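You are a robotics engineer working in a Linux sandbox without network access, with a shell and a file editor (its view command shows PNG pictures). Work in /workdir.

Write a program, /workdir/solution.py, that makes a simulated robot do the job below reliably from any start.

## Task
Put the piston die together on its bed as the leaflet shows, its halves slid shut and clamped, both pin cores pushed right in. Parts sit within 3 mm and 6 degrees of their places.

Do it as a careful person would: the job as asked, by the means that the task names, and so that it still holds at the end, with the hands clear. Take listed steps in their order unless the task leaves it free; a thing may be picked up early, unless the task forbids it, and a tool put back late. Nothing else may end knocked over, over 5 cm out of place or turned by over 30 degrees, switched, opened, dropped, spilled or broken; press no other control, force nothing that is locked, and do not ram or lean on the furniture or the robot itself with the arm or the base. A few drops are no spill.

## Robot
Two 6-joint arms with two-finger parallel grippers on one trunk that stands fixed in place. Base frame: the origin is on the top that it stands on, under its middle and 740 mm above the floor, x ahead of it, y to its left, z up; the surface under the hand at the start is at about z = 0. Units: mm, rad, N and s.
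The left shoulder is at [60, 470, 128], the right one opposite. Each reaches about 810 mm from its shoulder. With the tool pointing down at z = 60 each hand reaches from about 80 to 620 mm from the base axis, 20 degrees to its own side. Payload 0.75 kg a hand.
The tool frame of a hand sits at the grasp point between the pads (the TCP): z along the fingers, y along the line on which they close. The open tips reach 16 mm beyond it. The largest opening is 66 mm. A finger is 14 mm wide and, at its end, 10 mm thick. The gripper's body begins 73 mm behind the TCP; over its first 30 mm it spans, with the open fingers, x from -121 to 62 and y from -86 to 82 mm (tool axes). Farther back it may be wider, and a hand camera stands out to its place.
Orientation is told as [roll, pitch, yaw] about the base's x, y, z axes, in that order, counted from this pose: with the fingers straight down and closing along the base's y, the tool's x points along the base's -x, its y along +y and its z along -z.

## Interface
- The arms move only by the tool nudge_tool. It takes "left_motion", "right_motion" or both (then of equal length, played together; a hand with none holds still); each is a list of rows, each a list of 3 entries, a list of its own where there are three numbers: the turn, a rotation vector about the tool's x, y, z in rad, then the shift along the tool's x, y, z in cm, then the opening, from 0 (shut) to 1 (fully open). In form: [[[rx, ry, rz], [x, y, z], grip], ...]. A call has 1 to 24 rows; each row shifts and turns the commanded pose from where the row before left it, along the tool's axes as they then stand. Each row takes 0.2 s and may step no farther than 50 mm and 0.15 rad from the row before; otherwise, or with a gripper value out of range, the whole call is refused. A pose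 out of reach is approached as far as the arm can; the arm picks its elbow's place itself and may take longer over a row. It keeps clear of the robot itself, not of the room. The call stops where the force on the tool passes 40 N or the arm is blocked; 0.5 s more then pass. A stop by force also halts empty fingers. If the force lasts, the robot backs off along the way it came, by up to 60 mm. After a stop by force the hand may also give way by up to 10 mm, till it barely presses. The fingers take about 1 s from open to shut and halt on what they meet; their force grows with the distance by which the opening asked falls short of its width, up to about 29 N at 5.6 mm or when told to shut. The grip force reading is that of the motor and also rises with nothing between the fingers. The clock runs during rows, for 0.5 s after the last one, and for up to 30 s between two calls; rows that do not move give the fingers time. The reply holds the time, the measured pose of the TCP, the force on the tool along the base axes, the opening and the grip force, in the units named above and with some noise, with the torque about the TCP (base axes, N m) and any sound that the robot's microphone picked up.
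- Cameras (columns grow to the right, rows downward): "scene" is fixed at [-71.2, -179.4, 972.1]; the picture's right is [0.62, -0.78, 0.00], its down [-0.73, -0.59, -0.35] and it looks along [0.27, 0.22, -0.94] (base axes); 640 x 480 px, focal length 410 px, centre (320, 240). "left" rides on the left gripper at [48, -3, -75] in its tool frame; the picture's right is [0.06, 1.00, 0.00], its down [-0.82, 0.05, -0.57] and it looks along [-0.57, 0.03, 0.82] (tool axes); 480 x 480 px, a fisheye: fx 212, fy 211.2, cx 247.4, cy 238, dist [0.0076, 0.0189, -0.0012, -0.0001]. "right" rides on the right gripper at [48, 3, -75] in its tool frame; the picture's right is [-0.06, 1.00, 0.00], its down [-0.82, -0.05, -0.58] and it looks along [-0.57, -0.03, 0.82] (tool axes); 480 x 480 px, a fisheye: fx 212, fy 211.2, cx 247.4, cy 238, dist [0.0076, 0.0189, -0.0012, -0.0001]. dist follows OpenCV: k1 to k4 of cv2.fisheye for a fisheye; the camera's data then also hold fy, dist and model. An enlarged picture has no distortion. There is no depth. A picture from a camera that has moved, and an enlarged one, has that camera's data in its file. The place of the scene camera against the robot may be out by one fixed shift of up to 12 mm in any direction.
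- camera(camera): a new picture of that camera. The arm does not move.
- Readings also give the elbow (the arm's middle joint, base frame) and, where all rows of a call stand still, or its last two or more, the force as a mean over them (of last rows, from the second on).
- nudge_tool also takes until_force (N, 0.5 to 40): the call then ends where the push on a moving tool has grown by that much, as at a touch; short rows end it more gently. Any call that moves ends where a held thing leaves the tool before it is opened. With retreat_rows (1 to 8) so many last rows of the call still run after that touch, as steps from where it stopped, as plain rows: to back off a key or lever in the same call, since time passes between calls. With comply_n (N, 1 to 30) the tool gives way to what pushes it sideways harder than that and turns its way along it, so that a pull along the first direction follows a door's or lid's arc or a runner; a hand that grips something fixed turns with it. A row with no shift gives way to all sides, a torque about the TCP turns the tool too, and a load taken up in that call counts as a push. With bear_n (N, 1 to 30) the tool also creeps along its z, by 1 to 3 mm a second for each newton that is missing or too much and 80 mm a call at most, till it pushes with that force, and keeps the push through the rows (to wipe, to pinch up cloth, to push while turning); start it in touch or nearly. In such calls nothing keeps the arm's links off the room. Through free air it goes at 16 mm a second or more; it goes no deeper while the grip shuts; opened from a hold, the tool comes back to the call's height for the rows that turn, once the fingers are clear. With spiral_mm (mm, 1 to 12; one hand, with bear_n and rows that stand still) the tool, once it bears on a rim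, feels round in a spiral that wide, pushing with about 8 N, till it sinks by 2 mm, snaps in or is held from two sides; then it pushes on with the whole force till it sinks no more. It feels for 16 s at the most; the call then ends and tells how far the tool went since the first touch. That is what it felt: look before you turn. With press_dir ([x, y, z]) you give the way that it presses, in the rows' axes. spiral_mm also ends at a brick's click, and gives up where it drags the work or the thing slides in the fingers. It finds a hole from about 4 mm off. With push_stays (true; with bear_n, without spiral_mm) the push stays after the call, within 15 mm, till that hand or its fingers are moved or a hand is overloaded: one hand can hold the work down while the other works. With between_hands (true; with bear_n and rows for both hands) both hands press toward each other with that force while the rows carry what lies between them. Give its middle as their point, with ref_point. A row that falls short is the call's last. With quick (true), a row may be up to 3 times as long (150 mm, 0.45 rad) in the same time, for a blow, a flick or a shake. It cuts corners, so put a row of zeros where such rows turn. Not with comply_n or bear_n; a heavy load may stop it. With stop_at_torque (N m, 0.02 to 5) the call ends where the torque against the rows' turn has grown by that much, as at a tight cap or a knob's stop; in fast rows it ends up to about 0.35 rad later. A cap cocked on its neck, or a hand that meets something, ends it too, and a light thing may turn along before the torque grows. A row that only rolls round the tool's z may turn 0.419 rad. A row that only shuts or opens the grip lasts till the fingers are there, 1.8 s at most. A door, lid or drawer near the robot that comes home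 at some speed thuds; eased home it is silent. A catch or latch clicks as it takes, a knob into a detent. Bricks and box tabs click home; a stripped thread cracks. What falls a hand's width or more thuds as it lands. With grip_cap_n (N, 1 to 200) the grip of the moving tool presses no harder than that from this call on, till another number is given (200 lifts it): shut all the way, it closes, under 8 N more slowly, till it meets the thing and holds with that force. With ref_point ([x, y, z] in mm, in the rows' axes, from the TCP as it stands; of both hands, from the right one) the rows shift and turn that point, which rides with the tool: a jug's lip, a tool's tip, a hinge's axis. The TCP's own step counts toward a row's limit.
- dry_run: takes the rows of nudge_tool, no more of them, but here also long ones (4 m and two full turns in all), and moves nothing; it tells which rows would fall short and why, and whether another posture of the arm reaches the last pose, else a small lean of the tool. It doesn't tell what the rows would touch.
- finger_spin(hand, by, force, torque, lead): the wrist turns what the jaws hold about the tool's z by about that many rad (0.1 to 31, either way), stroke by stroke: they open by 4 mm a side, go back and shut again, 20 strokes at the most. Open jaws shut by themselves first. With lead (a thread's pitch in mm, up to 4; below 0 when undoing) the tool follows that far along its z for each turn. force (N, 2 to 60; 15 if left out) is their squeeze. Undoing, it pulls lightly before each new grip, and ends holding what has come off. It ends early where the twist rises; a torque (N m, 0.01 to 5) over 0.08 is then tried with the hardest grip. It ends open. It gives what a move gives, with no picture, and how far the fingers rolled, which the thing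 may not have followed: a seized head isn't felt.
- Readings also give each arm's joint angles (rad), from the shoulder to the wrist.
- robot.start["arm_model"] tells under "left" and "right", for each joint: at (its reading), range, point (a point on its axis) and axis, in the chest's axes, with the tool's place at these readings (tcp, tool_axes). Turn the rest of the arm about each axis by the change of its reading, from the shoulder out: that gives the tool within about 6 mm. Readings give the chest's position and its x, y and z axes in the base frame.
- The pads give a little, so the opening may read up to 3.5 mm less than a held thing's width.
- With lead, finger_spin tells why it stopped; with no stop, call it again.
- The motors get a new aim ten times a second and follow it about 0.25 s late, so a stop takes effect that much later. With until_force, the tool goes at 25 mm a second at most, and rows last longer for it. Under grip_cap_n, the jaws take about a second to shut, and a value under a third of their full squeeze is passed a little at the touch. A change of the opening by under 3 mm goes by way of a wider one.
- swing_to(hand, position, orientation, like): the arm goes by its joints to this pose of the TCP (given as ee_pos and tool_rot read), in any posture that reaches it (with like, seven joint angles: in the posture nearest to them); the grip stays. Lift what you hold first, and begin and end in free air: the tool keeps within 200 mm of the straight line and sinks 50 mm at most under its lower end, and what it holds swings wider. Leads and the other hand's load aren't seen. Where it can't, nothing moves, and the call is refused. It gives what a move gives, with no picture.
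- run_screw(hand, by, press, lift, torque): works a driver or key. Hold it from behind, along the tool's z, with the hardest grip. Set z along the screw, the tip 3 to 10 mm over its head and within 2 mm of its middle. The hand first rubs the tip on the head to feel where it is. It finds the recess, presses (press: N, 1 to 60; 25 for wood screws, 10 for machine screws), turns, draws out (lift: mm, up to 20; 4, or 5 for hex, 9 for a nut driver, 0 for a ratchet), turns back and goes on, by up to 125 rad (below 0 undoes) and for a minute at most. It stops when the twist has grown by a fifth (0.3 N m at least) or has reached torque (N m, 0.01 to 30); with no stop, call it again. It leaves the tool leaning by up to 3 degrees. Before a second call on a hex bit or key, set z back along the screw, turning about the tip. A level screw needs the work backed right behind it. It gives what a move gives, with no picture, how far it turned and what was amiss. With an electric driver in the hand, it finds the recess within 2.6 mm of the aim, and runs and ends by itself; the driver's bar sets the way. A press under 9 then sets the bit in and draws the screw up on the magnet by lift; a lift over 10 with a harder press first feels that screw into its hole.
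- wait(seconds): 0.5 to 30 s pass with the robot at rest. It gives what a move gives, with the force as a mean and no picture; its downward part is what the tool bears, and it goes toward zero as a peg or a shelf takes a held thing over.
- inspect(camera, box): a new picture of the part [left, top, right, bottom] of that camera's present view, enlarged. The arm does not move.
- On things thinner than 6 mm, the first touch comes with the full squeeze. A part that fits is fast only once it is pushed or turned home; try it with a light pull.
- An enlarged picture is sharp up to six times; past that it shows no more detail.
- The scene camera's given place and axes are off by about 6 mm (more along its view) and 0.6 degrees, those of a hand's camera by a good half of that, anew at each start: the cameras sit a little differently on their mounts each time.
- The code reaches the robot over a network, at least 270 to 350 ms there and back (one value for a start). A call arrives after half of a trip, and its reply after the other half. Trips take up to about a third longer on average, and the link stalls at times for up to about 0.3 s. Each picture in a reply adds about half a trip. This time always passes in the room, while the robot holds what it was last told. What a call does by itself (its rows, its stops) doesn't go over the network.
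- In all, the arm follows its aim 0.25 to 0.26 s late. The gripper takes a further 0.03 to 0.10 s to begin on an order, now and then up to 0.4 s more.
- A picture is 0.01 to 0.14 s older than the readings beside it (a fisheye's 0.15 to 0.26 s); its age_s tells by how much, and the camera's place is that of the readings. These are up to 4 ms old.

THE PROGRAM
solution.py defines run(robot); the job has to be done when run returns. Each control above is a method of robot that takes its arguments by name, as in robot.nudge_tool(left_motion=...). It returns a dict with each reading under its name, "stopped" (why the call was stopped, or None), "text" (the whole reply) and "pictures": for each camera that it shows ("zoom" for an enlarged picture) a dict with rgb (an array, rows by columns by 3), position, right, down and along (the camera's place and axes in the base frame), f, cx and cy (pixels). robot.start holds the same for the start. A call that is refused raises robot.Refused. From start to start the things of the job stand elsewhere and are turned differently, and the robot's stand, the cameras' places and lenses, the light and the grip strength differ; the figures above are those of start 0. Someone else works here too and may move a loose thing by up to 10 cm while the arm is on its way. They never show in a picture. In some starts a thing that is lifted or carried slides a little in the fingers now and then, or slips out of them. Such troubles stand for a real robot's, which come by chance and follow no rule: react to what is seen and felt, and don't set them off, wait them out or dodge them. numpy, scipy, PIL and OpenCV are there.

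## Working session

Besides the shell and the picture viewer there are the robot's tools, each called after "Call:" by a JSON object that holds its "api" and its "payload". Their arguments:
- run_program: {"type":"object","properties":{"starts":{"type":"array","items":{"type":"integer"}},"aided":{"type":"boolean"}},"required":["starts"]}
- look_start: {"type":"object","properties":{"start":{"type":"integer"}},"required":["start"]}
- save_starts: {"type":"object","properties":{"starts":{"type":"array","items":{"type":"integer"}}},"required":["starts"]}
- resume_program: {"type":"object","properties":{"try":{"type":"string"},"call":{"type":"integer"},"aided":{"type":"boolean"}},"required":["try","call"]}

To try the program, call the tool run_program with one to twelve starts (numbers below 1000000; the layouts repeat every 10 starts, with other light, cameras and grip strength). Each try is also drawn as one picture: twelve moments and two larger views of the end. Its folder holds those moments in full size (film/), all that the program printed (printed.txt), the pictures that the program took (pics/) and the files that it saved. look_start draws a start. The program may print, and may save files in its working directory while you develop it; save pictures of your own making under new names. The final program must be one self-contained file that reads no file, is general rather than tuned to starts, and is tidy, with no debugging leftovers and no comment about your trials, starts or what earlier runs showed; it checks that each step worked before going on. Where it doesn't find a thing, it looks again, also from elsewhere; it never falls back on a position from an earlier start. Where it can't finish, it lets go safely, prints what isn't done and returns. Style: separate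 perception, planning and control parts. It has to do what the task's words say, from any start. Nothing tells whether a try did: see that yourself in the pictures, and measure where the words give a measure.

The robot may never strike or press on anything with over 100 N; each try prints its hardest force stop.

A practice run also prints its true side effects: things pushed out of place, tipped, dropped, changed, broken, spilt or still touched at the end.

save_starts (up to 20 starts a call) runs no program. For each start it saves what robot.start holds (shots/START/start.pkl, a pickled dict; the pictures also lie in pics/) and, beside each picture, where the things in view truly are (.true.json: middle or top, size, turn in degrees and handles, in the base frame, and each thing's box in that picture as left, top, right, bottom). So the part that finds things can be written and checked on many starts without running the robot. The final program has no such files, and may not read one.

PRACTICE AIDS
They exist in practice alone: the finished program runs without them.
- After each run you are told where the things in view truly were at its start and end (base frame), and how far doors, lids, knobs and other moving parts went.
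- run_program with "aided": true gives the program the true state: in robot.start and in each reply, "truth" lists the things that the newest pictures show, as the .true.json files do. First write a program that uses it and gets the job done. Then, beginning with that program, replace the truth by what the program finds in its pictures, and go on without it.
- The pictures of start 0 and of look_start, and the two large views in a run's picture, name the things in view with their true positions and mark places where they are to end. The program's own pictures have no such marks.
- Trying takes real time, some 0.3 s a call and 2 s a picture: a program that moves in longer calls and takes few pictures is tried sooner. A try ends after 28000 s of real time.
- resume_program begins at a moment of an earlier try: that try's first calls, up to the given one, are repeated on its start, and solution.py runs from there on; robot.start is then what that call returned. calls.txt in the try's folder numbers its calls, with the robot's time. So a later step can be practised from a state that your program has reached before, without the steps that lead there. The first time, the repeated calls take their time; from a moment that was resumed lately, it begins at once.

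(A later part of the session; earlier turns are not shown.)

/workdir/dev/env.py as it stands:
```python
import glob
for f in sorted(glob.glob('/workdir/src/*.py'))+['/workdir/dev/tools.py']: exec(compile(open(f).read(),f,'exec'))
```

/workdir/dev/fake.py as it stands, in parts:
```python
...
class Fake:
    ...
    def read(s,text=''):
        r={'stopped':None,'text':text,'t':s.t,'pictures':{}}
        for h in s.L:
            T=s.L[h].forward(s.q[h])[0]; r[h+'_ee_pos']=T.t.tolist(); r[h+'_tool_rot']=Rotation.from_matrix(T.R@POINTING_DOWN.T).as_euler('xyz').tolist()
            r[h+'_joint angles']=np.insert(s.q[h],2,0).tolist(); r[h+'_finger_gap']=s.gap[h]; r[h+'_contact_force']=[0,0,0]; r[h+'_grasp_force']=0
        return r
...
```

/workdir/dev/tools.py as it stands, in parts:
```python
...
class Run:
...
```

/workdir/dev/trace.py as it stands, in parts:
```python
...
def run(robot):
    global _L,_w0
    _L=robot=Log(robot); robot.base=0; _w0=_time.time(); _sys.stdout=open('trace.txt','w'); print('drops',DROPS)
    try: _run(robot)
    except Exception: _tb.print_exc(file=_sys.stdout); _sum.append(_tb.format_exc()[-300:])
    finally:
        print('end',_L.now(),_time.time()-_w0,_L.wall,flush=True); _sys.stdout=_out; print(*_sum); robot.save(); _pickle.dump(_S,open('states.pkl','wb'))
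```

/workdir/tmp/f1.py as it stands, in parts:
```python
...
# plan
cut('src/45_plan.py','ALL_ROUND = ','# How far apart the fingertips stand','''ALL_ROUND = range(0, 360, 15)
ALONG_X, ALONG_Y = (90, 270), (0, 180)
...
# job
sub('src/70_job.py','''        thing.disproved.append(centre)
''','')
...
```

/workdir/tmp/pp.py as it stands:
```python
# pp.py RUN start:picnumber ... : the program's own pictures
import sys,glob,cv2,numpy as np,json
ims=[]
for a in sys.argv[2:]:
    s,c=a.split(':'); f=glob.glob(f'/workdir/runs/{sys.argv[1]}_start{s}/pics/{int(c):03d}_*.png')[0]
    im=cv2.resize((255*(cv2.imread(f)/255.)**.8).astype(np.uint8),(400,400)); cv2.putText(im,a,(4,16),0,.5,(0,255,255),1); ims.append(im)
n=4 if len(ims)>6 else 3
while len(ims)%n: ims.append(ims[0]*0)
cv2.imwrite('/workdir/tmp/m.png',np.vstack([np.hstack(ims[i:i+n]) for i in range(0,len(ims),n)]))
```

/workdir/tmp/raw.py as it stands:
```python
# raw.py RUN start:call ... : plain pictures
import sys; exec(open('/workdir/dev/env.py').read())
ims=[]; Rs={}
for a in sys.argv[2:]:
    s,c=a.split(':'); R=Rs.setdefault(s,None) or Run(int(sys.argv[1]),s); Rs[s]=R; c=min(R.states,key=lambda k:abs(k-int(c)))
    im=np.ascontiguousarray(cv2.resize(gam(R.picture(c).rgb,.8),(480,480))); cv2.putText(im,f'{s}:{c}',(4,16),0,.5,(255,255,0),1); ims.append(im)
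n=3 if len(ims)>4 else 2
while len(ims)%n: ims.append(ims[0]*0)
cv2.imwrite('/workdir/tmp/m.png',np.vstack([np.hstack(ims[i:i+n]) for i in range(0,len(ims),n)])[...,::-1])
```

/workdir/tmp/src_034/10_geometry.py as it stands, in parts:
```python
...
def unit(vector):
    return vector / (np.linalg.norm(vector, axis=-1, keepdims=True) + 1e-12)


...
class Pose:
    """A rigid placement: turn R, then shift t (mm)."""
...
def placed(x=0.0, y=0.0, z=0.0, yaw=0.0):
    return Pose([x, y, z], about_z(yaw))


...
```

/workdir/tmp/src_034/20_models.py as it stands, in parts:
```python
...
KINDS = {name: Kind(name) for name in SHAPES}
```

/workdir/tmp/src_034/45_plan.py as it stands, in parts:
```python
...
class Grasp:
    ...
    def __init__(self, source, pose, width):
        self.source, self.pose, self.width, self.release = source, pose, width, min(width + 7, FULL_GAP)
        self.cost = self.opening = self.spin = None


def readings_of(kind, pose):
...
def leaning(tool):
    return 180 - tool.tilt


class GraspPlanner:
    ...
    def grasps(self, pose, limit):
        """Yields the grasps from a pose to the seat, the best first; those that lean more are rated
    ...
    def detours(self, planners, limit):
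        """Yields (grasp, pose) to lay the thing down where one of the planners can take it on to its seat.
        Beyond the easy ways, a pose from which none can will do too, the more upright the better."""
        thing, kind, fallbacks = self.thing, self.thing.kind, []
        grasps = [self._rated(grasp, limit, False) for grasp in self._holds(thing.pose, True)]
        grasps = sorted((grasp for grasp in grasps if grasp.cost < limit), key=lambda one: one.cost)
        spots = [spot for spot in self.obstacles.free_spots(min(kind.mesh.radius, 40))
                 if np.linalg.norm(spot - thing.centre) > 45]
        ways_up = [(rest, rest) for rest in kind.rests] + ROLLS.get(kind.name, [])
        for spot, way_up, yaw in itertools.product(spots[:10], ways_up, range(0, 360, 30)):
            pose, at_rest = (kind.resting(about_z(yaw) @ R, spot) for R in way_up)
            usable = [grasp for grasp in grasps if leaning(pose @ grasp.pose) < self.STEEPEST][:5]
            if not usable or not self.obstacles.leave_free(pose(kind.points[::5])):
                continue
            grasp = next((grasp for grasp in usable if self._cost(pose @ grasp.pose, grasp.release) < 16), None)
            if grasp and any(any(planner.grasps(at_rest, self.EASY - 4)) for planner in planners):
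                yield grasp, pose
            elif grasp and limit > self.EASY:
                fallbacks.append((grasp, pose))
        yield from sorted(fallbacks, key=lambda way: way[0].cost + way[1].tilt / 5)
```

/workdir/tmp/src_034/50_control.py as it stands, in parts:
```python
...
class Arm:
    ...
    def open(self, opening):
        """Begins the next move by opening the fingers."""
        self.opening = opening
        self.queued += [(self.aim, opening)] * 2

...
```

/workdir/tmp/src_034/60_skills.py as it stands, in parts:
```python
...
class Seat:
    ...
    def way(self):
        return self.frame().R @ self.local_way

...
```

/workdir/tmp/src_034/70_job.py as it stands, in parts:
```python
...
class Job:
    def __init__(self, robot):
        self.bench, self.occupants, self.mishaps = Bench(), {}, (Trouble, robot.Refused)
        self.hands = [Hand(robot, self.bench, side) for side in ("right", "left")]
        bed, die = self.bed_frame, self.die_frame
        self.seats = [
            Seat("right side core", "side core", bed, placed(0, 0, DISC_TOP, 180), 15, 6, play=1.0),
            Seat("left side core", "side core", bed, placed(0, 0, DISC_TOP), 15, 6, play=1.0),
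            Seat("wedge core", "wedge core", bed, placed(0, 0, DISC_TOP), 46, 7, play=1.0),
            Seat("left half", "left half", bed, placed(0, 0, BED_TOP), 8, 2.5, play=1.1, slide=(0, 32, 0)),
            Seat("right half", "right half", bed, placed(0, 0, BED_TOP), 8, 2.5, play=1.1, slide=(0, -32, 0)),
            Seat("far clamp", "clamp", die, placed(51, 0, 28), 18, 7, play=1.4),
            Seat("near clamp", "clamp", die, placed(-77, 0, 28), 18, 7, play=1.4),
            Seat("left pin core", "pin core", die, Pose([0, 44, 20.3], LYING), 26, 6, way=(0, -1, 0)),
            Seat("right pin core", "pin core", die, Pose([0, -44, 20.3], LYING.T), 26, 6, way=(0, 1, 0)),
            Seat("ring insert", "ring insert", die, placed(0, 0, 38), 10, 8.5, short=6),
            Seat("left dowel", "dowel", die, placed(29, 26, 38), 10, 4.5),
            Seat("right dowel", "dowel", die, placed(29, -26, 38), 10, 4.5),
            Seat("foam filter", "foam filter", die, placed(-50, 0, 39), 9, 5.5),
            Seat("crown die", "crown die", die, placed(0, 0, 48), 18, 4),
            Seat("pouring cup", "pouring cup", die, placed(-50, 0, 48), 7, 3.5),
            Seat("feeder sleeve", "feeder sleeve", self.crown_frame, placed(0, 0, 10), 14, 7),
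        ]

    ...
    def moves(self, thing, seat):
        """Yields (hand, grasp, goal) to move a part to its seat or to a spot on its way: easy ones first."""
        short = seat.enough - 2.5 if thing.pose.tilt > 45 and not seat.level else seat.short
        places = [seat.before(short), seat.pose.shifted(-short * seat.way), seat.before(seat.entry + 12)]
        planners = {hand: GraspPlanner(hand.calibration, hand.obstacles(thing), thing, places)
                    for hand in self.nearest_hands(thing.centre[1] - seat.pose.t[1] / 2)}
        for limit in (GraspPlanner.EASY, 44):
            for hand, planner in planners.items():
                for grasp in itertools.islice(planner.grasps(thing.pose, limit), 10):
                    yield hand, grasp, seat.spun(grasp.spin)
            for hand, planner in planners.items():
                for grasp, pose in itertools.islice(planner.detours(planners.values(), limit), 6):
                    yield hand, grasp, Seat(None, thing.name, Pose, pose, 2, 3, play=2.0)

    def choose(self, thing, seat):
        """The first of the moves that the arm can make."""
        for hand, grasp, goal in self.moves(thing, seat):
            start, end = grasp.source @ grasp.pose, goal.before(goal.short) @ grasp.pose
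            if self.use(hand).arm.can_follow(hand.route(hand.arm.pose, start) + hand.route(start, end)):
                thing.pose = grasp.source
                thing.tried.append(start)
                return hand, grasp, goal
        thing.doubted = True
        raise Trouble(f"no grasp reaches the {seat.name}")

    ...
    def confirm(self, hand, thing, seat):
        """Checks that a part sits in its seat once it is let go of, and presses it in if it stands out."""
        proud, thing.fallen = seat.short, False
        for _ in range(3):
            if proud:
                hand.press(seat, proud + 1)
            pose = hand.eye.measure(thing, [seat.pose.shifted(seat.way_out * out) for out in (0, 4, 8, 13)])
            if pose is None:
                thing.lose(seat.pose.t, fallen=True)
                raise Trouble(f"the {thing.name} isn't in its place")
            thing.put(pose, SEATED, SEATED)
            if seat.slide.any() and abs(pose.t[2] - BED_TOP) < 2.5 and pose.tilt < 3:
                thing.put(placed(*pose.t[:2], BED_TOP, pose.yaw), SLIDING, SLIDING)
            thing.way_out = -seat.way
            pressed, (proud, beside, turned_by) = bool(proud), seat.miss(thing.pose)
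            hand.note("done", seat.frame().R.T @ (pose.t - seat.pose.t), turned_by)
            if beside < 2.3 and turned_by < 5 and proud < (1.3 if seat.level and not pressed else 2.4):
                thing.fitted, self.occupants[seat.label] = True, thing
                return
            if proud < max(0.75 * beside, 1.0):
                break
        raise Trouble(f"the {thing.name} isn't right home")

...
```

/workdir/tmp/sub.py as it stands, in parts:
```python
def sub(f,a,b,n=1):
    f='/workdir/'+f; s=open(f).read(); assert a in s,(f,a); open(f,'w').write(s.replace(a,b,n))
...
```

```bash
cd /workdir; cat tmp/done.py; python tmp/done.py 034 | head -30; grep -h -A12 -E "== 5" runs/034_start8[0-3]/trace.txt | grep -v judge | cut -c1-120 | head -60
```

```text
import sys,re,glob,collections,numpy as np
np.set_printoptions(precision=1,suppress=True,linewidth=220,floatmode='fixed')
rows=collections.defaultdict(list)
for pat in sys.argv[1:]:
  for d in sorted(glob.glob(f'/workdir/runs/{pat}*')):
    seat=None
    for l in open(d+'/trace.txt').read().split('\n'):
        m=re.match(r'== (\d+) (.*) at call',l)
        if m: seat=(int(m[1]),m[2]); cur={}; rows[seat].append(cur); continue
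        m=re.search(r'\] (done|feed|line) ([-\d.]*) ?\[([^\]]*)\] ?([-\d.]*)',l)
        if m and seat: cur[m[1]]=np.array(m[3].split(),float); cur[m[1]+'x']=float(m[2] or m[4] or 0)
for seat in sorted(rows):
    r=[c for c in rows[seat] if 'done' in c and 'feed' in c]
    f=lambda k:np.array([c[k] for c in r])
    print(f'{seat[0]:2d} {seat[1][:15]:15s} line',f('line').mean(0),'feed',f('feed').mean(0),f('feed').std(0),f'left {f("feedx").mean():.1f}','done',f('done').mean(0),f('done').std(0),np.abs(f('done')).max(0),f'turn {f("donex").max():.1f}')
 0 right side core line [0.3 0.3 0.0] feed [ 0.1 -0.4  0.0] [0.3 0.3 0.0] left 0.2 done [ 0.1 -0.2  0.7] [0.2 0.3 0.7] [0.5 0.5 1.7] turn 2.3
 1 left side core  line [ 0.1 -0.2  0.0] feed [-0.0 -0.3  0.0] [0.2 0.3 0.0] left 0.2 done [ 0.0 -0.0  0.7] [0.1 0.2 0.7] [0.3 0.3 1.8] turn 1.2
 2 wedge core      line [0.0 0.0 0.0] feed [ 0.0 -1.7  0.0] [0.2 0.5 0.0] left 0.1 done [-0.0  0.1  0.7] [0.1 0.1 0.2] [0.2 0.5 0.9] turn 1.4
 3 left half       line [-0.1  0.4  0.0] feed [ 0.2 -0.4  0.0] [0.5 0.5 0.0] left 0.1 done [ 0.5 -0.5  0.2] [0.3 0.2 0.3] [0.9 1.1 0.8] turn 1.0
 4 right half      line [ 0.1 -0.1  0.0] feed [0.2 0.4 0.0] [0.5 1.0 0.0] left 0.4 done [ 0.3  0.2 -0.1] [0.2 0.3 0.2] [0.7 0.5 0.5] turn 0.9
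 5 far clamp       line [ 0.2 -0.0  0.0] feed [-0.1 -0.3  0.0] [0.6 0.4 0.0] left -0.4 done [ 0.2  0.0 -0.1] [0.5 0.5 0.6] [0.9 0.7 1.2] turn 1.5
 6 near clamp      line [ 0.0 -0.2  0.0] feed [ 0.4 -0.2  0.0] [0.3 0.5 0.0] left -0.1 done [ 0.8  0.1 -0.9] [0.4 0.2 0.8] [1.5 0.6 1.5] turn 2.3
 7 left pin core   line [-0.1 -0.0 -0.1] feed [ 0.2  0.0 -0.4] [0.2 0.0 0.7] left 0.3 done [-0.1  0.6  0.0] [0.1 0.5 0.0] [0.3 2.1 0.1] turn 2.6
 8 right pin core  line [ 0.3  0.0 -0.2] feed [ 0.5  0.0 -0.4] [0.2 0.0 0.5] left 0.3 done [ 0.2 -0.5  0.0] [0.2 0.2 0.0] [0.7 1.2 0.1] turn 2.5
 9 ring insert     line [-0.2 -0.2  0.0] feed [0.1 0.2 0.0] [0.2 0.3 0.0] left 5.7 done [-0.0 -0.1  0.3] [0.2 0.4 0.9] [0.4 0.7 1.7] turn 2.0
10 left dowel      line [ 0.2 -0.0  0.0] feed [0.1 0.3 0.0] [0.6 0.5 0.0] left -0.2 done [-0.0  0.1  0.5] [0.2 0.2 0.3] [0.3 0.3 1.0] turn 0.8
11 right dowel     line [0.1 0.1 0.0] feed [0.6 0.5 0.0] [0.6 0.4 0.0] left 0.6 done [-0.1  0.1  0.6] [0.1 0.2 0.2] [0.3 0.4 1.0] turn 0.8
12 foam filter     line [ 0.0 -0.0  0.0] feed [-0.5  0.2  0.0] [0.2 0.5 0.0] left 0.0 done [-0.5  0.0  0.7] [0.1 0.3 0.3] [0.7 0.5 1.1] turn 1.4
13 crown die       line [ 0.2 -0.1  0.0] feed [-0.1  0.5  0.0] [0.5 0.9 0.0] left 0.4 done [0.4 0.2 0.5] [0.5 0.7 0.5] [1.2 1.3 1.3] turn 0.7
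14 pouring cup     line [ 0.2 -0.2  0.0] feed [0.1 0.3 0.0] [0.3 0.7 0.0] left 0.6 done [ 0.1 -0.0  0.7] [0.2 0.5 0.2] [0.5 0.9 1.1] turn 0.4
15 feeder sleeve   line [ 0.1  0.2 -0.0] feed [-0.1  0.1  0.0] [0.3 0.4 0.0] left -0.6 done [-0.2 -0.2 -0.3] [0.2 0.3 0.2] [0.6 0.6 0.5] turn 0.8
== 5 far clamp at call 121 t=302 wall=574 cpu=76
  [124] grasp left 3.80 30.00 0.01 0.00 far clamp
  [129] at grasp [ 0.47 -0.68 -0.53]
  [131] held True  [-0.5   0.21  0.3 ] [-0.04  1.57 -0.45] 29.1
  [134] held True slip [-0.33 -0.03  3.68] [-0.52 -2.34 -0.04] 29.0
  [136] line 6.79 [ 0.46 -1.08  0.  ] 0.44
  [137] feed 13.94 [-0.51  0.13  0.  ] [-0.2  0.2 -0.7]
  [138] centre 7.38 [-0.48 -0.06  0.  ]
  [139] centre 4.92 [-0.44  0.48  0.  ]
  [140] feed -1.13 [-1.11 -0.1  -0.  ] [ 0.7 -0.6  9.7]
  [142] done [-0.81 -0.23 -0.59] 1.10
== 6 near clamp at call 142 t=349 wall=630 cpu=81
--
== 5 far clamp at call 123 t=298 wall=558 cpu=73
  [126] grasp left 5.38 15.80 0.01 0.00 far clamp
  [131] at grasp [-0.19 -0.24 -0.47]
  [133] held True  [-0.53  0.21  0.16] [-0.14  1.23  0.03] 15.1
  [138] line 7.25 [ 0.45 -0.19  0.  ] 0.23
  [139] feed 14.77 [0.09 0.38 0.  ] [-0.3  0.5  1. ]
  [140] centre 5.82 [-0.16  0.28  0.  ]
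  [141] centre 5.20 [ 0.2 -0.5  0. ]
  [142] feed -0.18 [ 0.26 -0.5   0.  ] [ 1.4 -1.7 11.1]
  [144] done [0.4  0.69 1.17] 0.25
== 6 near clamp at call 144 t=345 wall=608 cpu=78
  [145] grasp left 4.56 30.00 0.01 0.00 near clamp
--
== 5 far clamp at call 122 t=304 wall=569 cpu=75
  [124] grasp left 3.81 30.00 0.04 0.00 far clamp
  [129] at grasp [-0.52  0.44  1.17]
  [136] line 6.29 [ 0.67 -0.29  0.  ] 0.24
  [137] feed 13.81 [ 0.04 -0.33  0.  ] [-0.3 -0.9  0.3]
  [138] centre 5.76 [ 0.04 -0.22  0.  ]
  [139] centre 4.02 [-0.43  0.87  0.  ]
  [140] feed -0.29 [ 0.51 -0.75 -0.  ] [-0.3  0.2 10.8]
  [142] done [ 0.55 -0.57 -0.26] 0.43
== 6 near clamp at call 142 t=346 wall=613 cpu=80
  [143] grasp left 4.53 15.80 0.04 0.00 near clamp
  [148] at grasp [-0.05 -0.3   0.3 ]
--
== 5 far clamp at call 133 t=317 wall=623 cpu=84
  [136] grasp left 3.80 30.00 0.02 0.00 far clamp
  [141] at grasp [ 0.07  0.13 -0.06]
  [148] line 5.62 [ 1.36 -1.2   0.  ] 0.36
  [150] line 2.71 [-0.15  1.14  0.  ] 0.53
  [151] feed 16.78 [ 1.02 -0.04  0.  ] [ 1.  -0.5  0.5]
  [152] feed 14.15 [ 0.85 -0.28  0.  ] [ 0.6 -0.8  1.4]
  [153] centre 10.29 [ 1.09 -0.8   0.  ]
  [154] centre 4.39 [-1.46 -0.13  0.  ]
  [155] centre 4.02 [-1.11 -0.57  0.  ]
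  [156] centre 2.35 [-1.32 -0.24  0.  ]
  [157] centre 2.07 [-1.31 -0.11  0.  ]
  [158] feed -0.11 [ 0.17  0.21 -0.  ] [-1.6  0.7  7.6]/workdir/tmp/done.py:15: RuntimeWarning: Mean of empty slice.
  print(f'{seat[0]:2d} {seat[1][:15]:15s} line',f('line').mean(0),'feed',f('feed').mean(0),f('feed').std(0),f'left {f("feedx").mean():.1f}','done',f('done').mean(0),f('done').std(0),np.abs(f('done')).max(0),f'turn {f("donex").max():.1f}')
numpy/_core/_methods.py:144: RuntimeWarning: invalid value encountered in scalar divide
  ret = ret.dtype.type(ret / rcount)
numpy/_core/_methods.py:222: RuntimeWarning: Degrees of freedom <= 0 for slice
  ret = _var(a, axis=axis, dtype=dtype, out=out, ddof=ddof,
numpy/_core/_methods.py:180: RuntimeWarning: invalid value encountered in divide
  arrmean = um.true_divide(arrmean, div, out=arrmean,
numpy/_core/_methods.py:214: RuntimeWarning: invalid value encountered in scalar divide
  ret = ret.dtype.type(ret / rcount)
Traceback (most recent call last):
  File "/workdir/tmp/done.py", line 15, in <module>
    print(f'{seat[0]:2d} {seat[1][:15]:15s} line',f('line').mean(0),'feed',f('feed').mean(0),f('feed').std(0),f'left {f("feedx").mean():.1f}','done',f('done').mean(0),f('done').std(0),np.abs(f('done')).max(0),f'turn {f("donex").max():.1f}')
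                                                                                                                                                                                        ~~~~~~~~~~~~~~~~~~~~~^^^
ValueError: zero-size array to reduction operation maximum which has no identity
```

View /workdir/start0/pics/000_left.png

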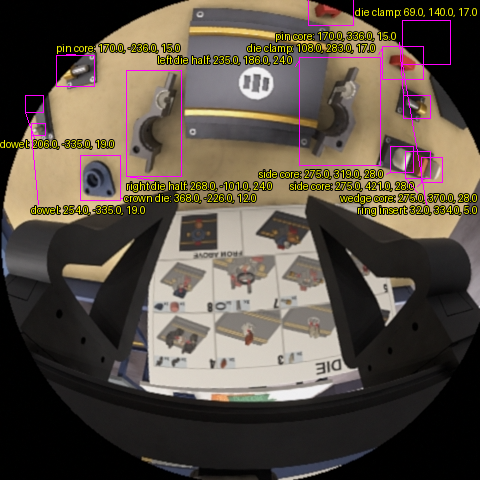

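```bash
cd /workdir; ls runs/036_start92/film | tr '\n' ' '; cat tmp/sub.py; cat tmp/q.sh; for s in 70 73 74 78 79; do echo "#### $s"; grep -E "==|DROP|glimpsed|found|grasp [lr]|half:" runs/035_start$s/trace.txt | cut -c1-130; done
```

```text
00_0s.png 01_30s.png 02_103s.png 03_135s.png 04_171s.png 05_246s.png 06_308s.png 07_430s.png 08_541s.png 09_674s.png 10_931s.png 11_986s.png def sub(f,a,b,n=1):
    f='/workdir/'+f; s=open(f).read(); assert a in s,(f,a); open(f,'w').write(s.replace(a,b,n))
def cut(f,a,b,new):
    f='/workdir/'+f; s=open(f).read(); i=s.index(a); j=s.index(b,i) if b else len(s); open(f,'w').write(s[:i]+new+s[j:])
#!/bin/bash
# q.sh run start first last : short trace
awk -v a=$3 -v b=$4 '/^== /{n=$2} n>=a&&n<=b' /workdir/runs/$1_start$2/trace.txt | grep -v '^    judge\| line \| feed \| held \|at grasp\|glimpsed' | uniq -c | sed 's/^ *1 //; s/  */ /g' | cut -c1-130
#### 70
== 3 left half at call 16 t=49 wall=176 cpu=42
  [17] grasp left 2.91 11.50 0.01 0.00 left half
  [25] DROP left half [222.35 186.61  70.25]
left half: the left half slipped out of the fingers
left half: the left half isn't to be seen
left half: the left half isn't to be seen
left half: the left half isn't to be seen
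left half: the left half isn't to be seen
== 4 right half at call 74 t=319 wall=869 cpu=198
  [75] grasp right 2.93 11.50 0.15 0.00 right half
right half: the right half isn't where it was
  [81] glimpsed right half [219.39 -88.9    0.08] 0.10 -11.36
  [81] found right half [219.39 -88.9    0.08] 0.10 -11.36
  [82] grasp right 2.92 11.50 0.10 0.00 right half
  [90] DROP right half [ 201.42 -110.82   39.82]
right half: the right half slipped out of the fingers
  [97] glimpsed right half [ 192.52 -139.26   49.54] 106.16 -0.49
  [101] found right half [ 192.37 -139.33   50.16] 106.68 -0.21
right half: no grasp reaches the right half
  [105] glimpsed right half [ 192.32 -138.76   50.2 ] 104.85 -0.22
  [109] found right half [ 192.39 -139.43   50.27] 106.70 -0.19
right half: no grasp reaches the right half
  [113] glimpsed right half [ 192.34 -138.89   50.29] 104.92 -0.07
  [117] found right half [ 192.47 -139.52   50.32] 106.74 -0.21
right half: no grasp reaches the right half
#### 73
== 3 left half at call 16 t=46 wall=167 cpu=40
  [17] grasp left 2.92 11.50 0.08 0.00 left half
  [25] DROP left half [256.28 138.79  91.55]
left half: the left half slipped out of the fingers
  [31] glimpsed left half [264.25 115.37  18.53] 2.51 -18.63
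  [35] found left half [261.21 114.94  21.86] 0.09 -18.10
  [36] grasp left 2.92 11.50 0.09 0.00 left half
== 4 right half at call 56 t=160 wall=301 cpu=64
  [58] grasp right 2.92 11.50 0.07 0.00 right half
  [66] DROP right half [ 230.02 -128.05   72.69]
right half: the right half slipped out of the fingers
right half: the right half isn't to be seen
right half: the right half isn't to be seen
right half: the right half isn't to be seen
right half: the right half isn't to be seen
#### 74
== 3 left half at call 16 t=48 wall=186 cpu=42
  [17] grasp left 2.91 11.50 0.05 0.00 left half
  [25] DROP left half [182.16 184.92  93.99]
left half: the left half slipped out of the fingers
  [49] glimpsed left half [182.5  265.57  53.19] 112.32 -18.70
  [53] found left half [182.95 266.55  53.23] 114.81 -19.29
left half: no grasp reaches the left half
  [57] glimpsed left half [182.98 266.57  53.07] 114.84 -19.54
  [61] found left half [183.03 266.54  53.28] 114.87 -19.44
left half: no grasp reaches the left half
  [65] glimpsed left half [183.18 266.57  53.04] 114.78 -19.48
  [69] found left half [183.11 266.53  53.37] 114.84 -19.40
left half: no grasp reaches the left half
  [73] glimpsed left half [183.28 266.57  53.1 ] 114.85 -19.49
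  [77] found left half [183.25 266.57  53.4 ] 114.85 -19.48
left half: no grasp reaches the left half
== 4 right half at call 78 t=320 wall=850 cpu=188
  [80] grasp right 2.92 11.50 0.10 0.00 right half
  [88] DROP right half [ 233.48 -110.72   91.07]
right half: the right half slipped out of the fingers
right half: the right half isn't to be seen
right half: the right half isn't to be seen
right half: the right half isn't to be seen
right half: the right half isn't to be seen
#### 78
== 3 left half at call 16 t=49 wall=167 cpu=39
  [17] grasp left 2.91 11.50 0.03 0.00 left half
  [25] DROP left half [263.9   96.17  91.6 ]
left half: the left half slipped out of the fingers
left half: the left half isn't to be seen
left half: the left half isn't to be seen
left half: the left half isn't to be seen
left half: the left half isn't to be seen
== 4 right half at call 78 t=325 wall=851 cpu=188
  [79] grasp right 2.93 11.50 0.15 0.00 right half
  [87] DROP right half [ 280.11 -191.41   92.46]
right half: the right half slipped out of the fingers
right half: the right half isn't to be seen
right half: the right half isn't to be seen
right half: the right half isn't to be seen
right half: the right half isn't to be seen
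#### 79
== 3 left half at call 16 t=48 wall=173 cpu=39
  [17] grasp left 2.91 11.50 0.03 0.00 left half
  [25] DROP left half [175.53 188.43  69.6 ]
left half: the left half slipped out of the fingers
  [31] glimpsed left half [162.68 214.7   44.77] 90.11 -12.78
  [35] found left half [161.9  217.54  46.76] 95.81 -12.35
left half: no grasp reaches the left half
  [39] glimpsed left half [161.68 217.6   46.97] 95.83 -12.74
  [43] found left half [161.91 217.51  46.85] 95.83 -12.39
left half: no grasp reaches the left half
  [47] glimpsed left half [161.76 217.61  47.09] 95.77 -12.74
  [51] found left half [161.99 217.5   46.94] 95.82 -12.36
left half: no grasp reaches the left half
  [55] glimpsed left half [161.72 217.6   47.06] 95.79 -12.75
  [59] found left half [161.99 217.53  47.01] 95.84 -12.40
left half: no grasp reaches the left half
== 4 right half at call 60 t=221 wall=541 cpu=122
  [62] grasp right 2.92 11.50 0.10 0.00 right half
  [70] DROP right half [ 215.21 -173.4    52.44]
right half: the right half slipped out of the fingers
  [76] glimpsed right half [ 220.88 -210.95   50.  ] 107.04 31.26
  [80] found right half [ 221.13 -211.22   50.89] 108.10 30.99
right half: no grasp reaches the right half
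  [84] glimpsed right half [ 221.09 -211.34   50.5 ] 107.68 30.97
  [88] found right half [ 221.16 -211.27   51.04] 108.15 31.06
right half: no grasp reaches the right half
  [92] glimpsed right half [ 221.07 -211.33   50.54] 107.61 30.93
  [96] found right half [ 221.21 -211.31   51.06] 108.20 31.03
right half: no grasp reaches the right half
  [100] glimpsed right half [ 221.04 -211.3    50.57] 107.65 30.98
  [104] found right half [ 221.24 -211.32   51.1 ] 108.13 31.03
right half: no grasp reaches the right half
```

```bash
cd /workdir; OMP_NUM_THREADS=1 python tmp/raw.py 035 70:31 73:73 74:95 78:31 78:94 74:53 79:35 79:80 70:101
```

```text
(no output)
```

View /workdir/tmp/m.png

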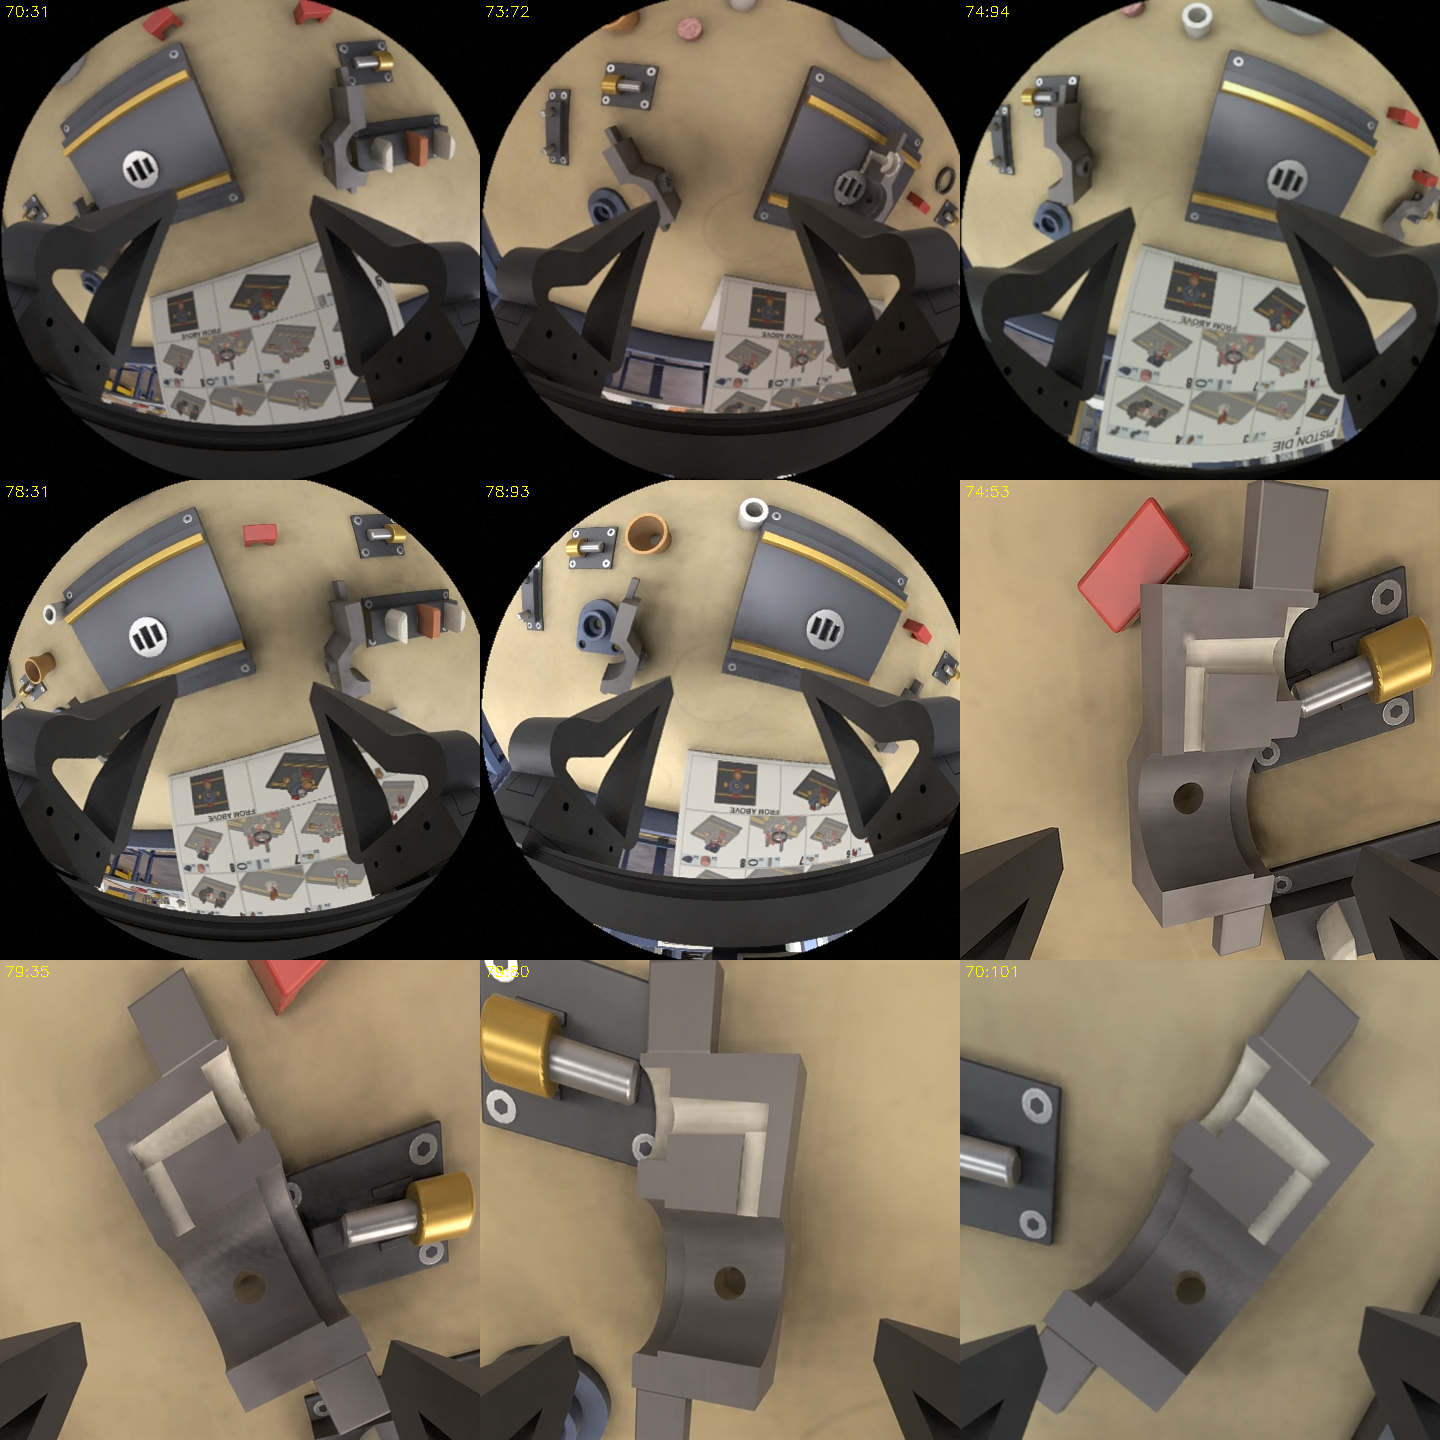

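```bash
cd /workdir; sed -n '80,125p' runs/036_start97/calls.txt | awk '{printf "%s:%s:%s ", $1,$2,substr($4,1,3)}'; echo; ls runs/036_start97/pics | grep png | sed -n 36,60p | tr '\n' ' '; echo;  sed -n '228,256p' runs/036_start141/calls.txt | awk '{printf "%s:%s:%s ", $1,$2,substr($4,1,3)}'; ls runs/036_start141/pics | grep png | sed -n 95,112p | tr '\n' ' '
```

```text
80:210.8:nud 81:211.1:ins 82:213.4:nud 83:213.7:ins 84:216.4:nud 85:218.7:nud 86:221.0:nud 87:223.3:nud 88:225.6:nud 89:227.4:nud 90:231.3:nud 91:231.7:ins 92:232.8:dry 93:237.6:nud 94:238.0:cam 95:240.7:nud 96:241.1:ins 97:243.7:nud 98:245.2:nud 99:245.5:ins 100:250.2:nud 101:250.6:dry 102:254.9:nud 103:255.3:cam 104:269.0:dry 105:272.4:nud 106:272.7:cam 107:273.6:ins 108:286.4:dry 109:289.8:nud 110:290.1:cam 111:292.9:nud 112:293.3:ins 113:295.9:nud 114:297.6:nud 115:297.9:ins 116:304.0:nud 117:304.4:cam 118:305.2:ins 119:307.8:nud 120:308.2:ins 121:311.2:nud 122:313.3:nud 123:316.8:nud 124:317.1:ins 125:321.2:nud 
116_left.png 119_zoom.png 122_zoom.png 127_left.png 131_left.png 132_zoom.png 136_left.png 138_zoom.png 141_zoom.png 144_left.png 145_zoom.png 147_zoom.png 151_zoom.png 154_zoom.png 159_right.png 162_zoom.png 165_zoom.png 168_right.png 169_zoom.png 171_zoom.png 176_zoom.png 178_zoom.png 184_left.png 186_zoom.png 189_zoom.png 
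228:525.0:nud 229:527.3:nud 230:529.5:nud 231:533.0:nud 232:533.3:ins 233:540.0:nud 234:540.7:dry 235:546.3:nud 236:546.6:cam 237:549.6:nud 238:550.0:ins 239:552.7:nud 240:554.4:nud 241:554.7:ins 242:558.7:nud 243:559.1:dry 244:564.9:nud 245:565.3:cam 246:571.0:dry 247:575.4:nud 248:575.8:cam 249:582.0:dry 250:586.4:nud 251:586.7:cam 252:592.2:dry 253:595.4:nud 254:595.7:cam 255:601.2:dry 256:604.5:nud 302_right.png 305_right.png 309_right.png 313_left.png 316_left.png 319_left.png 323_left.png 326_left.png 329_left.png 333_right.png 337_right.png 340_right.png 343_right.png 346_right.png 350_right.png 353_right.png 356_right.png 359_right.png 
```

```bash
cd /workdir; ls runs/036_start141/pics | grep png | sed -n 84,96p | tr '\n' ' '; python - <<'P'
import glob,os,subprocess
n=sorted(int(os.path.basename(f)[:3]) for f in glob.glob('/workdir/runs/036_start141/pics/*.png'))
i=n.index(299); k=[x for x in n if x<299][-3:]+[299,302]
print(k)
subprocess.run(['python','tmp/pp.py','036','97:116','97:122','97:127','97:132']+[f'141:{x}' for x in k[1:]])
P
```

```text
261_zoom.png 268_zoom.png 273_right.png 275_zoom.png 278_zoom.png 282_right.png 286_right.png 289_right.png 292_right.png 295_right.png 299_right.png 302_right.png 305_right.png [289, 292, 295, 299, 302]
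```

View /workdir/tmp/m.png

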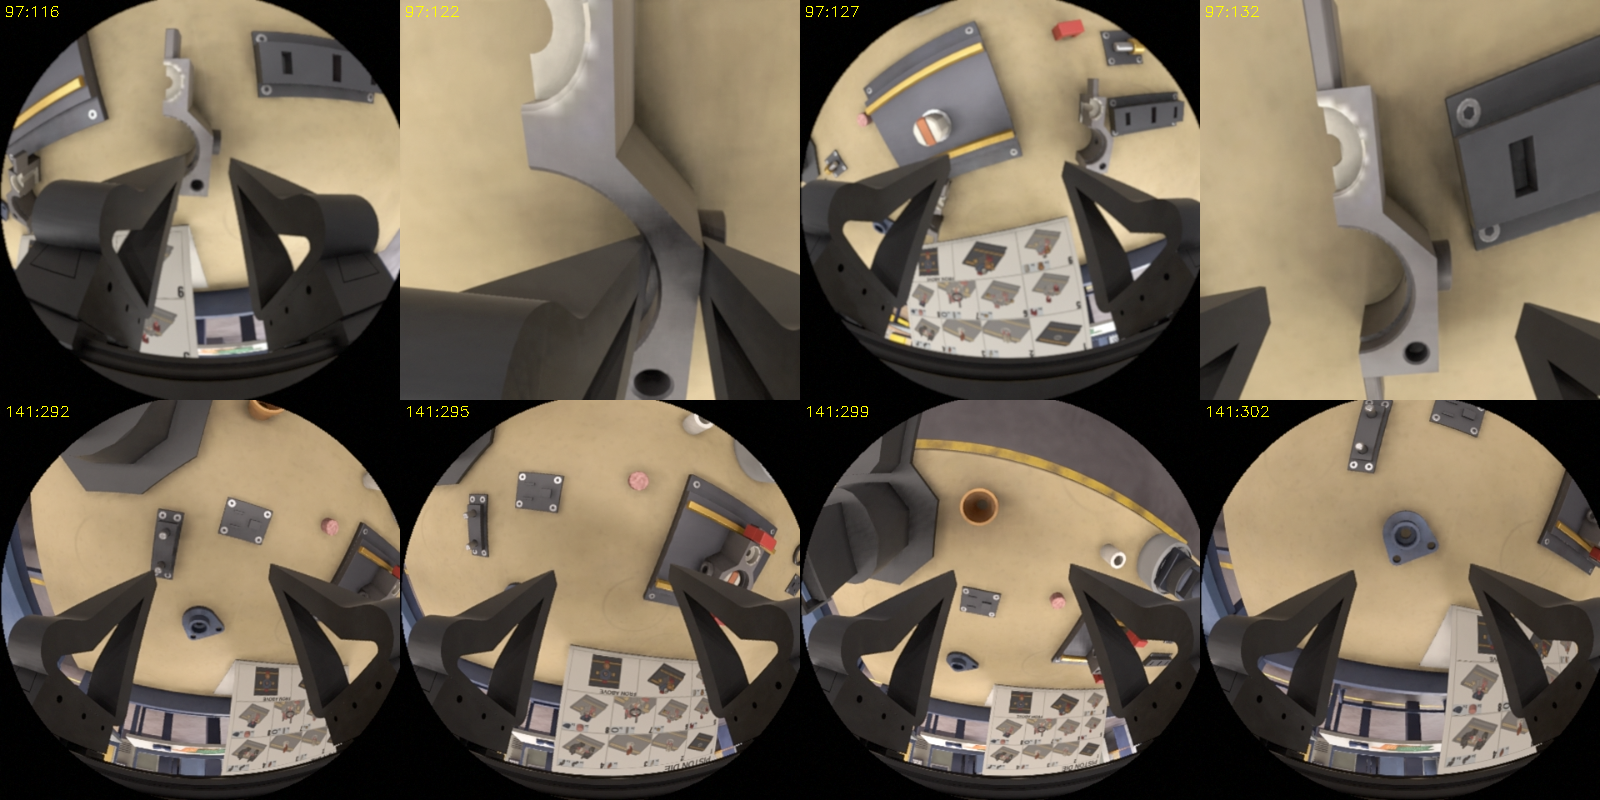

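```bash
cd /workdir/tmp; python - <<'P'
from sub import *
sub('src/45_plan.py',"        self.cost = self.opening = self.spin = None\n","        self.cost = self.opening = self.spin = None\n        self.refused = False\n")
sub('src/45_plan.py',"usable = [grasp for grasp in grasps if leaning(pose @ grasp.pose) < self.STEEPEST][:5]","usable = [grasp for grasp in grasps if not grasp.refused and leaning(pose @ grasp.pose) < self.STEEPEST][:5]")
sub('src/45_plan.py',"        yield from sorted(fallbacks, key=lambda way: way[0].cost + way[1].tilt / 5)","        fallbacks.sort(key=lambda way: way[0].cost + way[1].tilt / 5)\n        yield from (way for way in fallbacks if not way[0].refused)")
sub('src/70_job.py',"                return hand, grasp, goal\n","                return hand, grasp, goal\n            grasp.refused = True\n")
sub('src/70_job.py',"planner.grasps(thing.pose, limit), 10)","planner.grasps(thing.pose, limit), 20)")
sub('src/70_job.py',"planners.values(), limit), 6)","planners.values(), limit), 12)")
sub('src/70_job.py',"placed(51, 0, 28)","placed(50.4, 0, 28)")
sub('src/70_job.py',"placed(-77, 0, 28)","placed(-77.7, 0, 28)")
sub('src/70_job.py',"if beside < 2.3 and turned_by","if beside < (1.9 if seat.unguided else 2.3) and turned_by")
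P
cd ..; cat dev/fallplans.py; cat > tmp/rests.py <<'P'
exec(open('/workdir/dev/env.py').read())
from scipy.spatial import ConvexHull
for s,c in (('70',102),('70',118),('79',104),('79',59),('74',77)):
    R=Run(35,s); cs=[k for k in R.states if k<=c]; 
    for k in cs[::-1]:
        t=[t for t in R.states[k]['things'] if 'half' in t[1] and Pose(*t[2]).tilt>30]
        if t: p=Pose(*t[0][2]); print(s,k,t[0][1],'down',-p.R[2],'low',p(KINDS[t[0][1]].mesh.points)[:,2].min()); break
m=KINDS['left half'].mesh; a,b,c=(m.points[m.fans[:,k]] for k in range(3)); v=np.einsum('ij,ij->i',a,np.cross(b,c))/6; com=(v[:,None]*(a+b+c)/4).sum(0)/v.sum(); print('com',com,'vol',v.sum())
H=ConvexHull(m.points); seen=[]
for eq in H.equations:
    if any(np.allclose(eq,e,atol=1e-3) for e in seen): continue
    seen.append(eq); pts=m.points[np.abs(m.points@eq[:3]+eq[3])<.02]; h=-(com@eq[:3]+eq[3])
    u=unit(np.cross(eq[:3],[.3,.5,.8])); w=np.cross(eq[:3],u); P=np.c_[pts@u,pts@w]; h2=ConvexHull(P); margin=-(h2.equations[:,:2]@[com@u,com@w]+h2.equations[:,2]).max()
    if margin>-1.5: print('down',eq[:3],'height',round(h,1),'margin',round(margin,1))
P
OMP_NUM_THREADS=1 python tmp/rests.py
```

```text
"""fallplans.py layout n seats...: plans grasps for toppled parts at random places."""
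import sys; argv=sys.argv; __name__='x'; exec(open('/workdir/dev/plans.py').read())
n,N=int(argv[1]),int(argv[2]); job=make(n); rng=np.random.default_rng(1); want=[int(a) for a in argv[3:]]
for k,seat in enumerate(job.seats):
    t=job.part_for(seat); home=t.pose
    for ri,rest in enumerate(TOPPLED.get(t.name,[]) if k in want else []):
        out=[]; t0=time.time()
        for _ in range(N):
            while True:
                xy=home.t[:2]+rng.uniform(0,1)*(seat.pose.t[:2]-home.t[:2])+rng.normal(size=2)*30; R=about_z(rng.uniform(0,360))@rest; b=job.bench.bed.pose.inverse(np.r_[xy,0])
                fl=BED_TOP if -60<b[0]<35 and 45<abs(b[1])<80 else 0
                P=Pose(np.r_[xy-(R@t.kind.mesh.centre)[:2],fl-(t.kind.mesh.points@R[2]).min()],R); O=job.hands[0].obstacles(t).low; O=O[O[:,2]>fl+.5]; Q=P(t.kind.mesh.points)
                if np.linalg.norm(O[:,None,:2]-Q[None,::3,:2],axis=2).min()>4 and (fl or not(-125<b[0]<100 and abs(b[1])<108)): break
            t.pose=P; t.tried=[]; t.doubted=False
            o=''
            try:
                for _ in range(4):
                    h,g,goal=job.choose(t,seat); o+=f'{h.arm.hand[0]}{g.cost:.0f}'
                    if goal.label: break
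                    t.pose=goal.pose if t.name!="side core" or abs(goal.pose.R[2,0])<.9 else t.kind.resting(goal.pose.R@about_z(84*(1 if (goal.pose.R@about_z(84))[2,1]<-.9 else -1)),np.r_[goal.pose(t.kind.mesh.centre)[:2],goal.pose(t.kind.mesh.points)[:,2].min()]); o+='>' if goal.pose.t[2]<21 or abs(goal.pose.t[1]-job.bench.bed.pose.t[1])>98 else '}'
                out.append(o+'b'*(fl>0))
            except Trouble: out.append(o+f'NONE({xy[0]:.0f},{xy[1]:.0f},{fl:.0f},{np.degrees(np.arctan2(R[1,2],R[0,2])):.0f})')
        print(k,seat.label,ri,' '.join(out),f'{time.time()-t0:.0f}s',flush=True)
    t.put(seat.pose,SEATED,SEATED); t.fitted=True
70 101 right half down [-0.32 -0.91  0.28] low -0.7812151412623791
70 117 right half down [-0.33 -0.91  0.26] low 0.3285315266061275
79 104 right half down [-0.25 -0.92  0.3 ] low -0.5271028073303725
79 59 left half down [-0.4   0.91  0.1 ] low -0.12114888209481478
74 77 left half down [-0.01  0.91  0.42] low -0.14952037621286252
com [-5.29 17.57 23.78] vol 100889.39073482712
down [-0.32  0.9   0.3 ] height 26.0 margin 2.9
down [ 0.    0.75 -0.67] height 29.6 margin 0.9
down [-0.37  0.91  0.19] height 26.1 margin 0.4
down [-0.41  0.91  0.06] height 26.3 margin -0.3
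down [-0.39  0.91  0.13] height 26.3 margin -1.2
down [-0.3   0.84 -0.46] height 28.4 margin -1.0
down [ 0.07  0.88 -0.46] height 30.6 margin -1.4
down [-0.09  0.8  -0.59] height 29.5 margin -1.4
down [-0. -1.  0.] height 17.6 margin 23.8
down [ 0. -0. -1.] height 23.8 margin 17.6
down [-0. -0.  1.] height 24.0 margin 17.6
down [0. 1. 0.] height 26.4 margin 5.0
```

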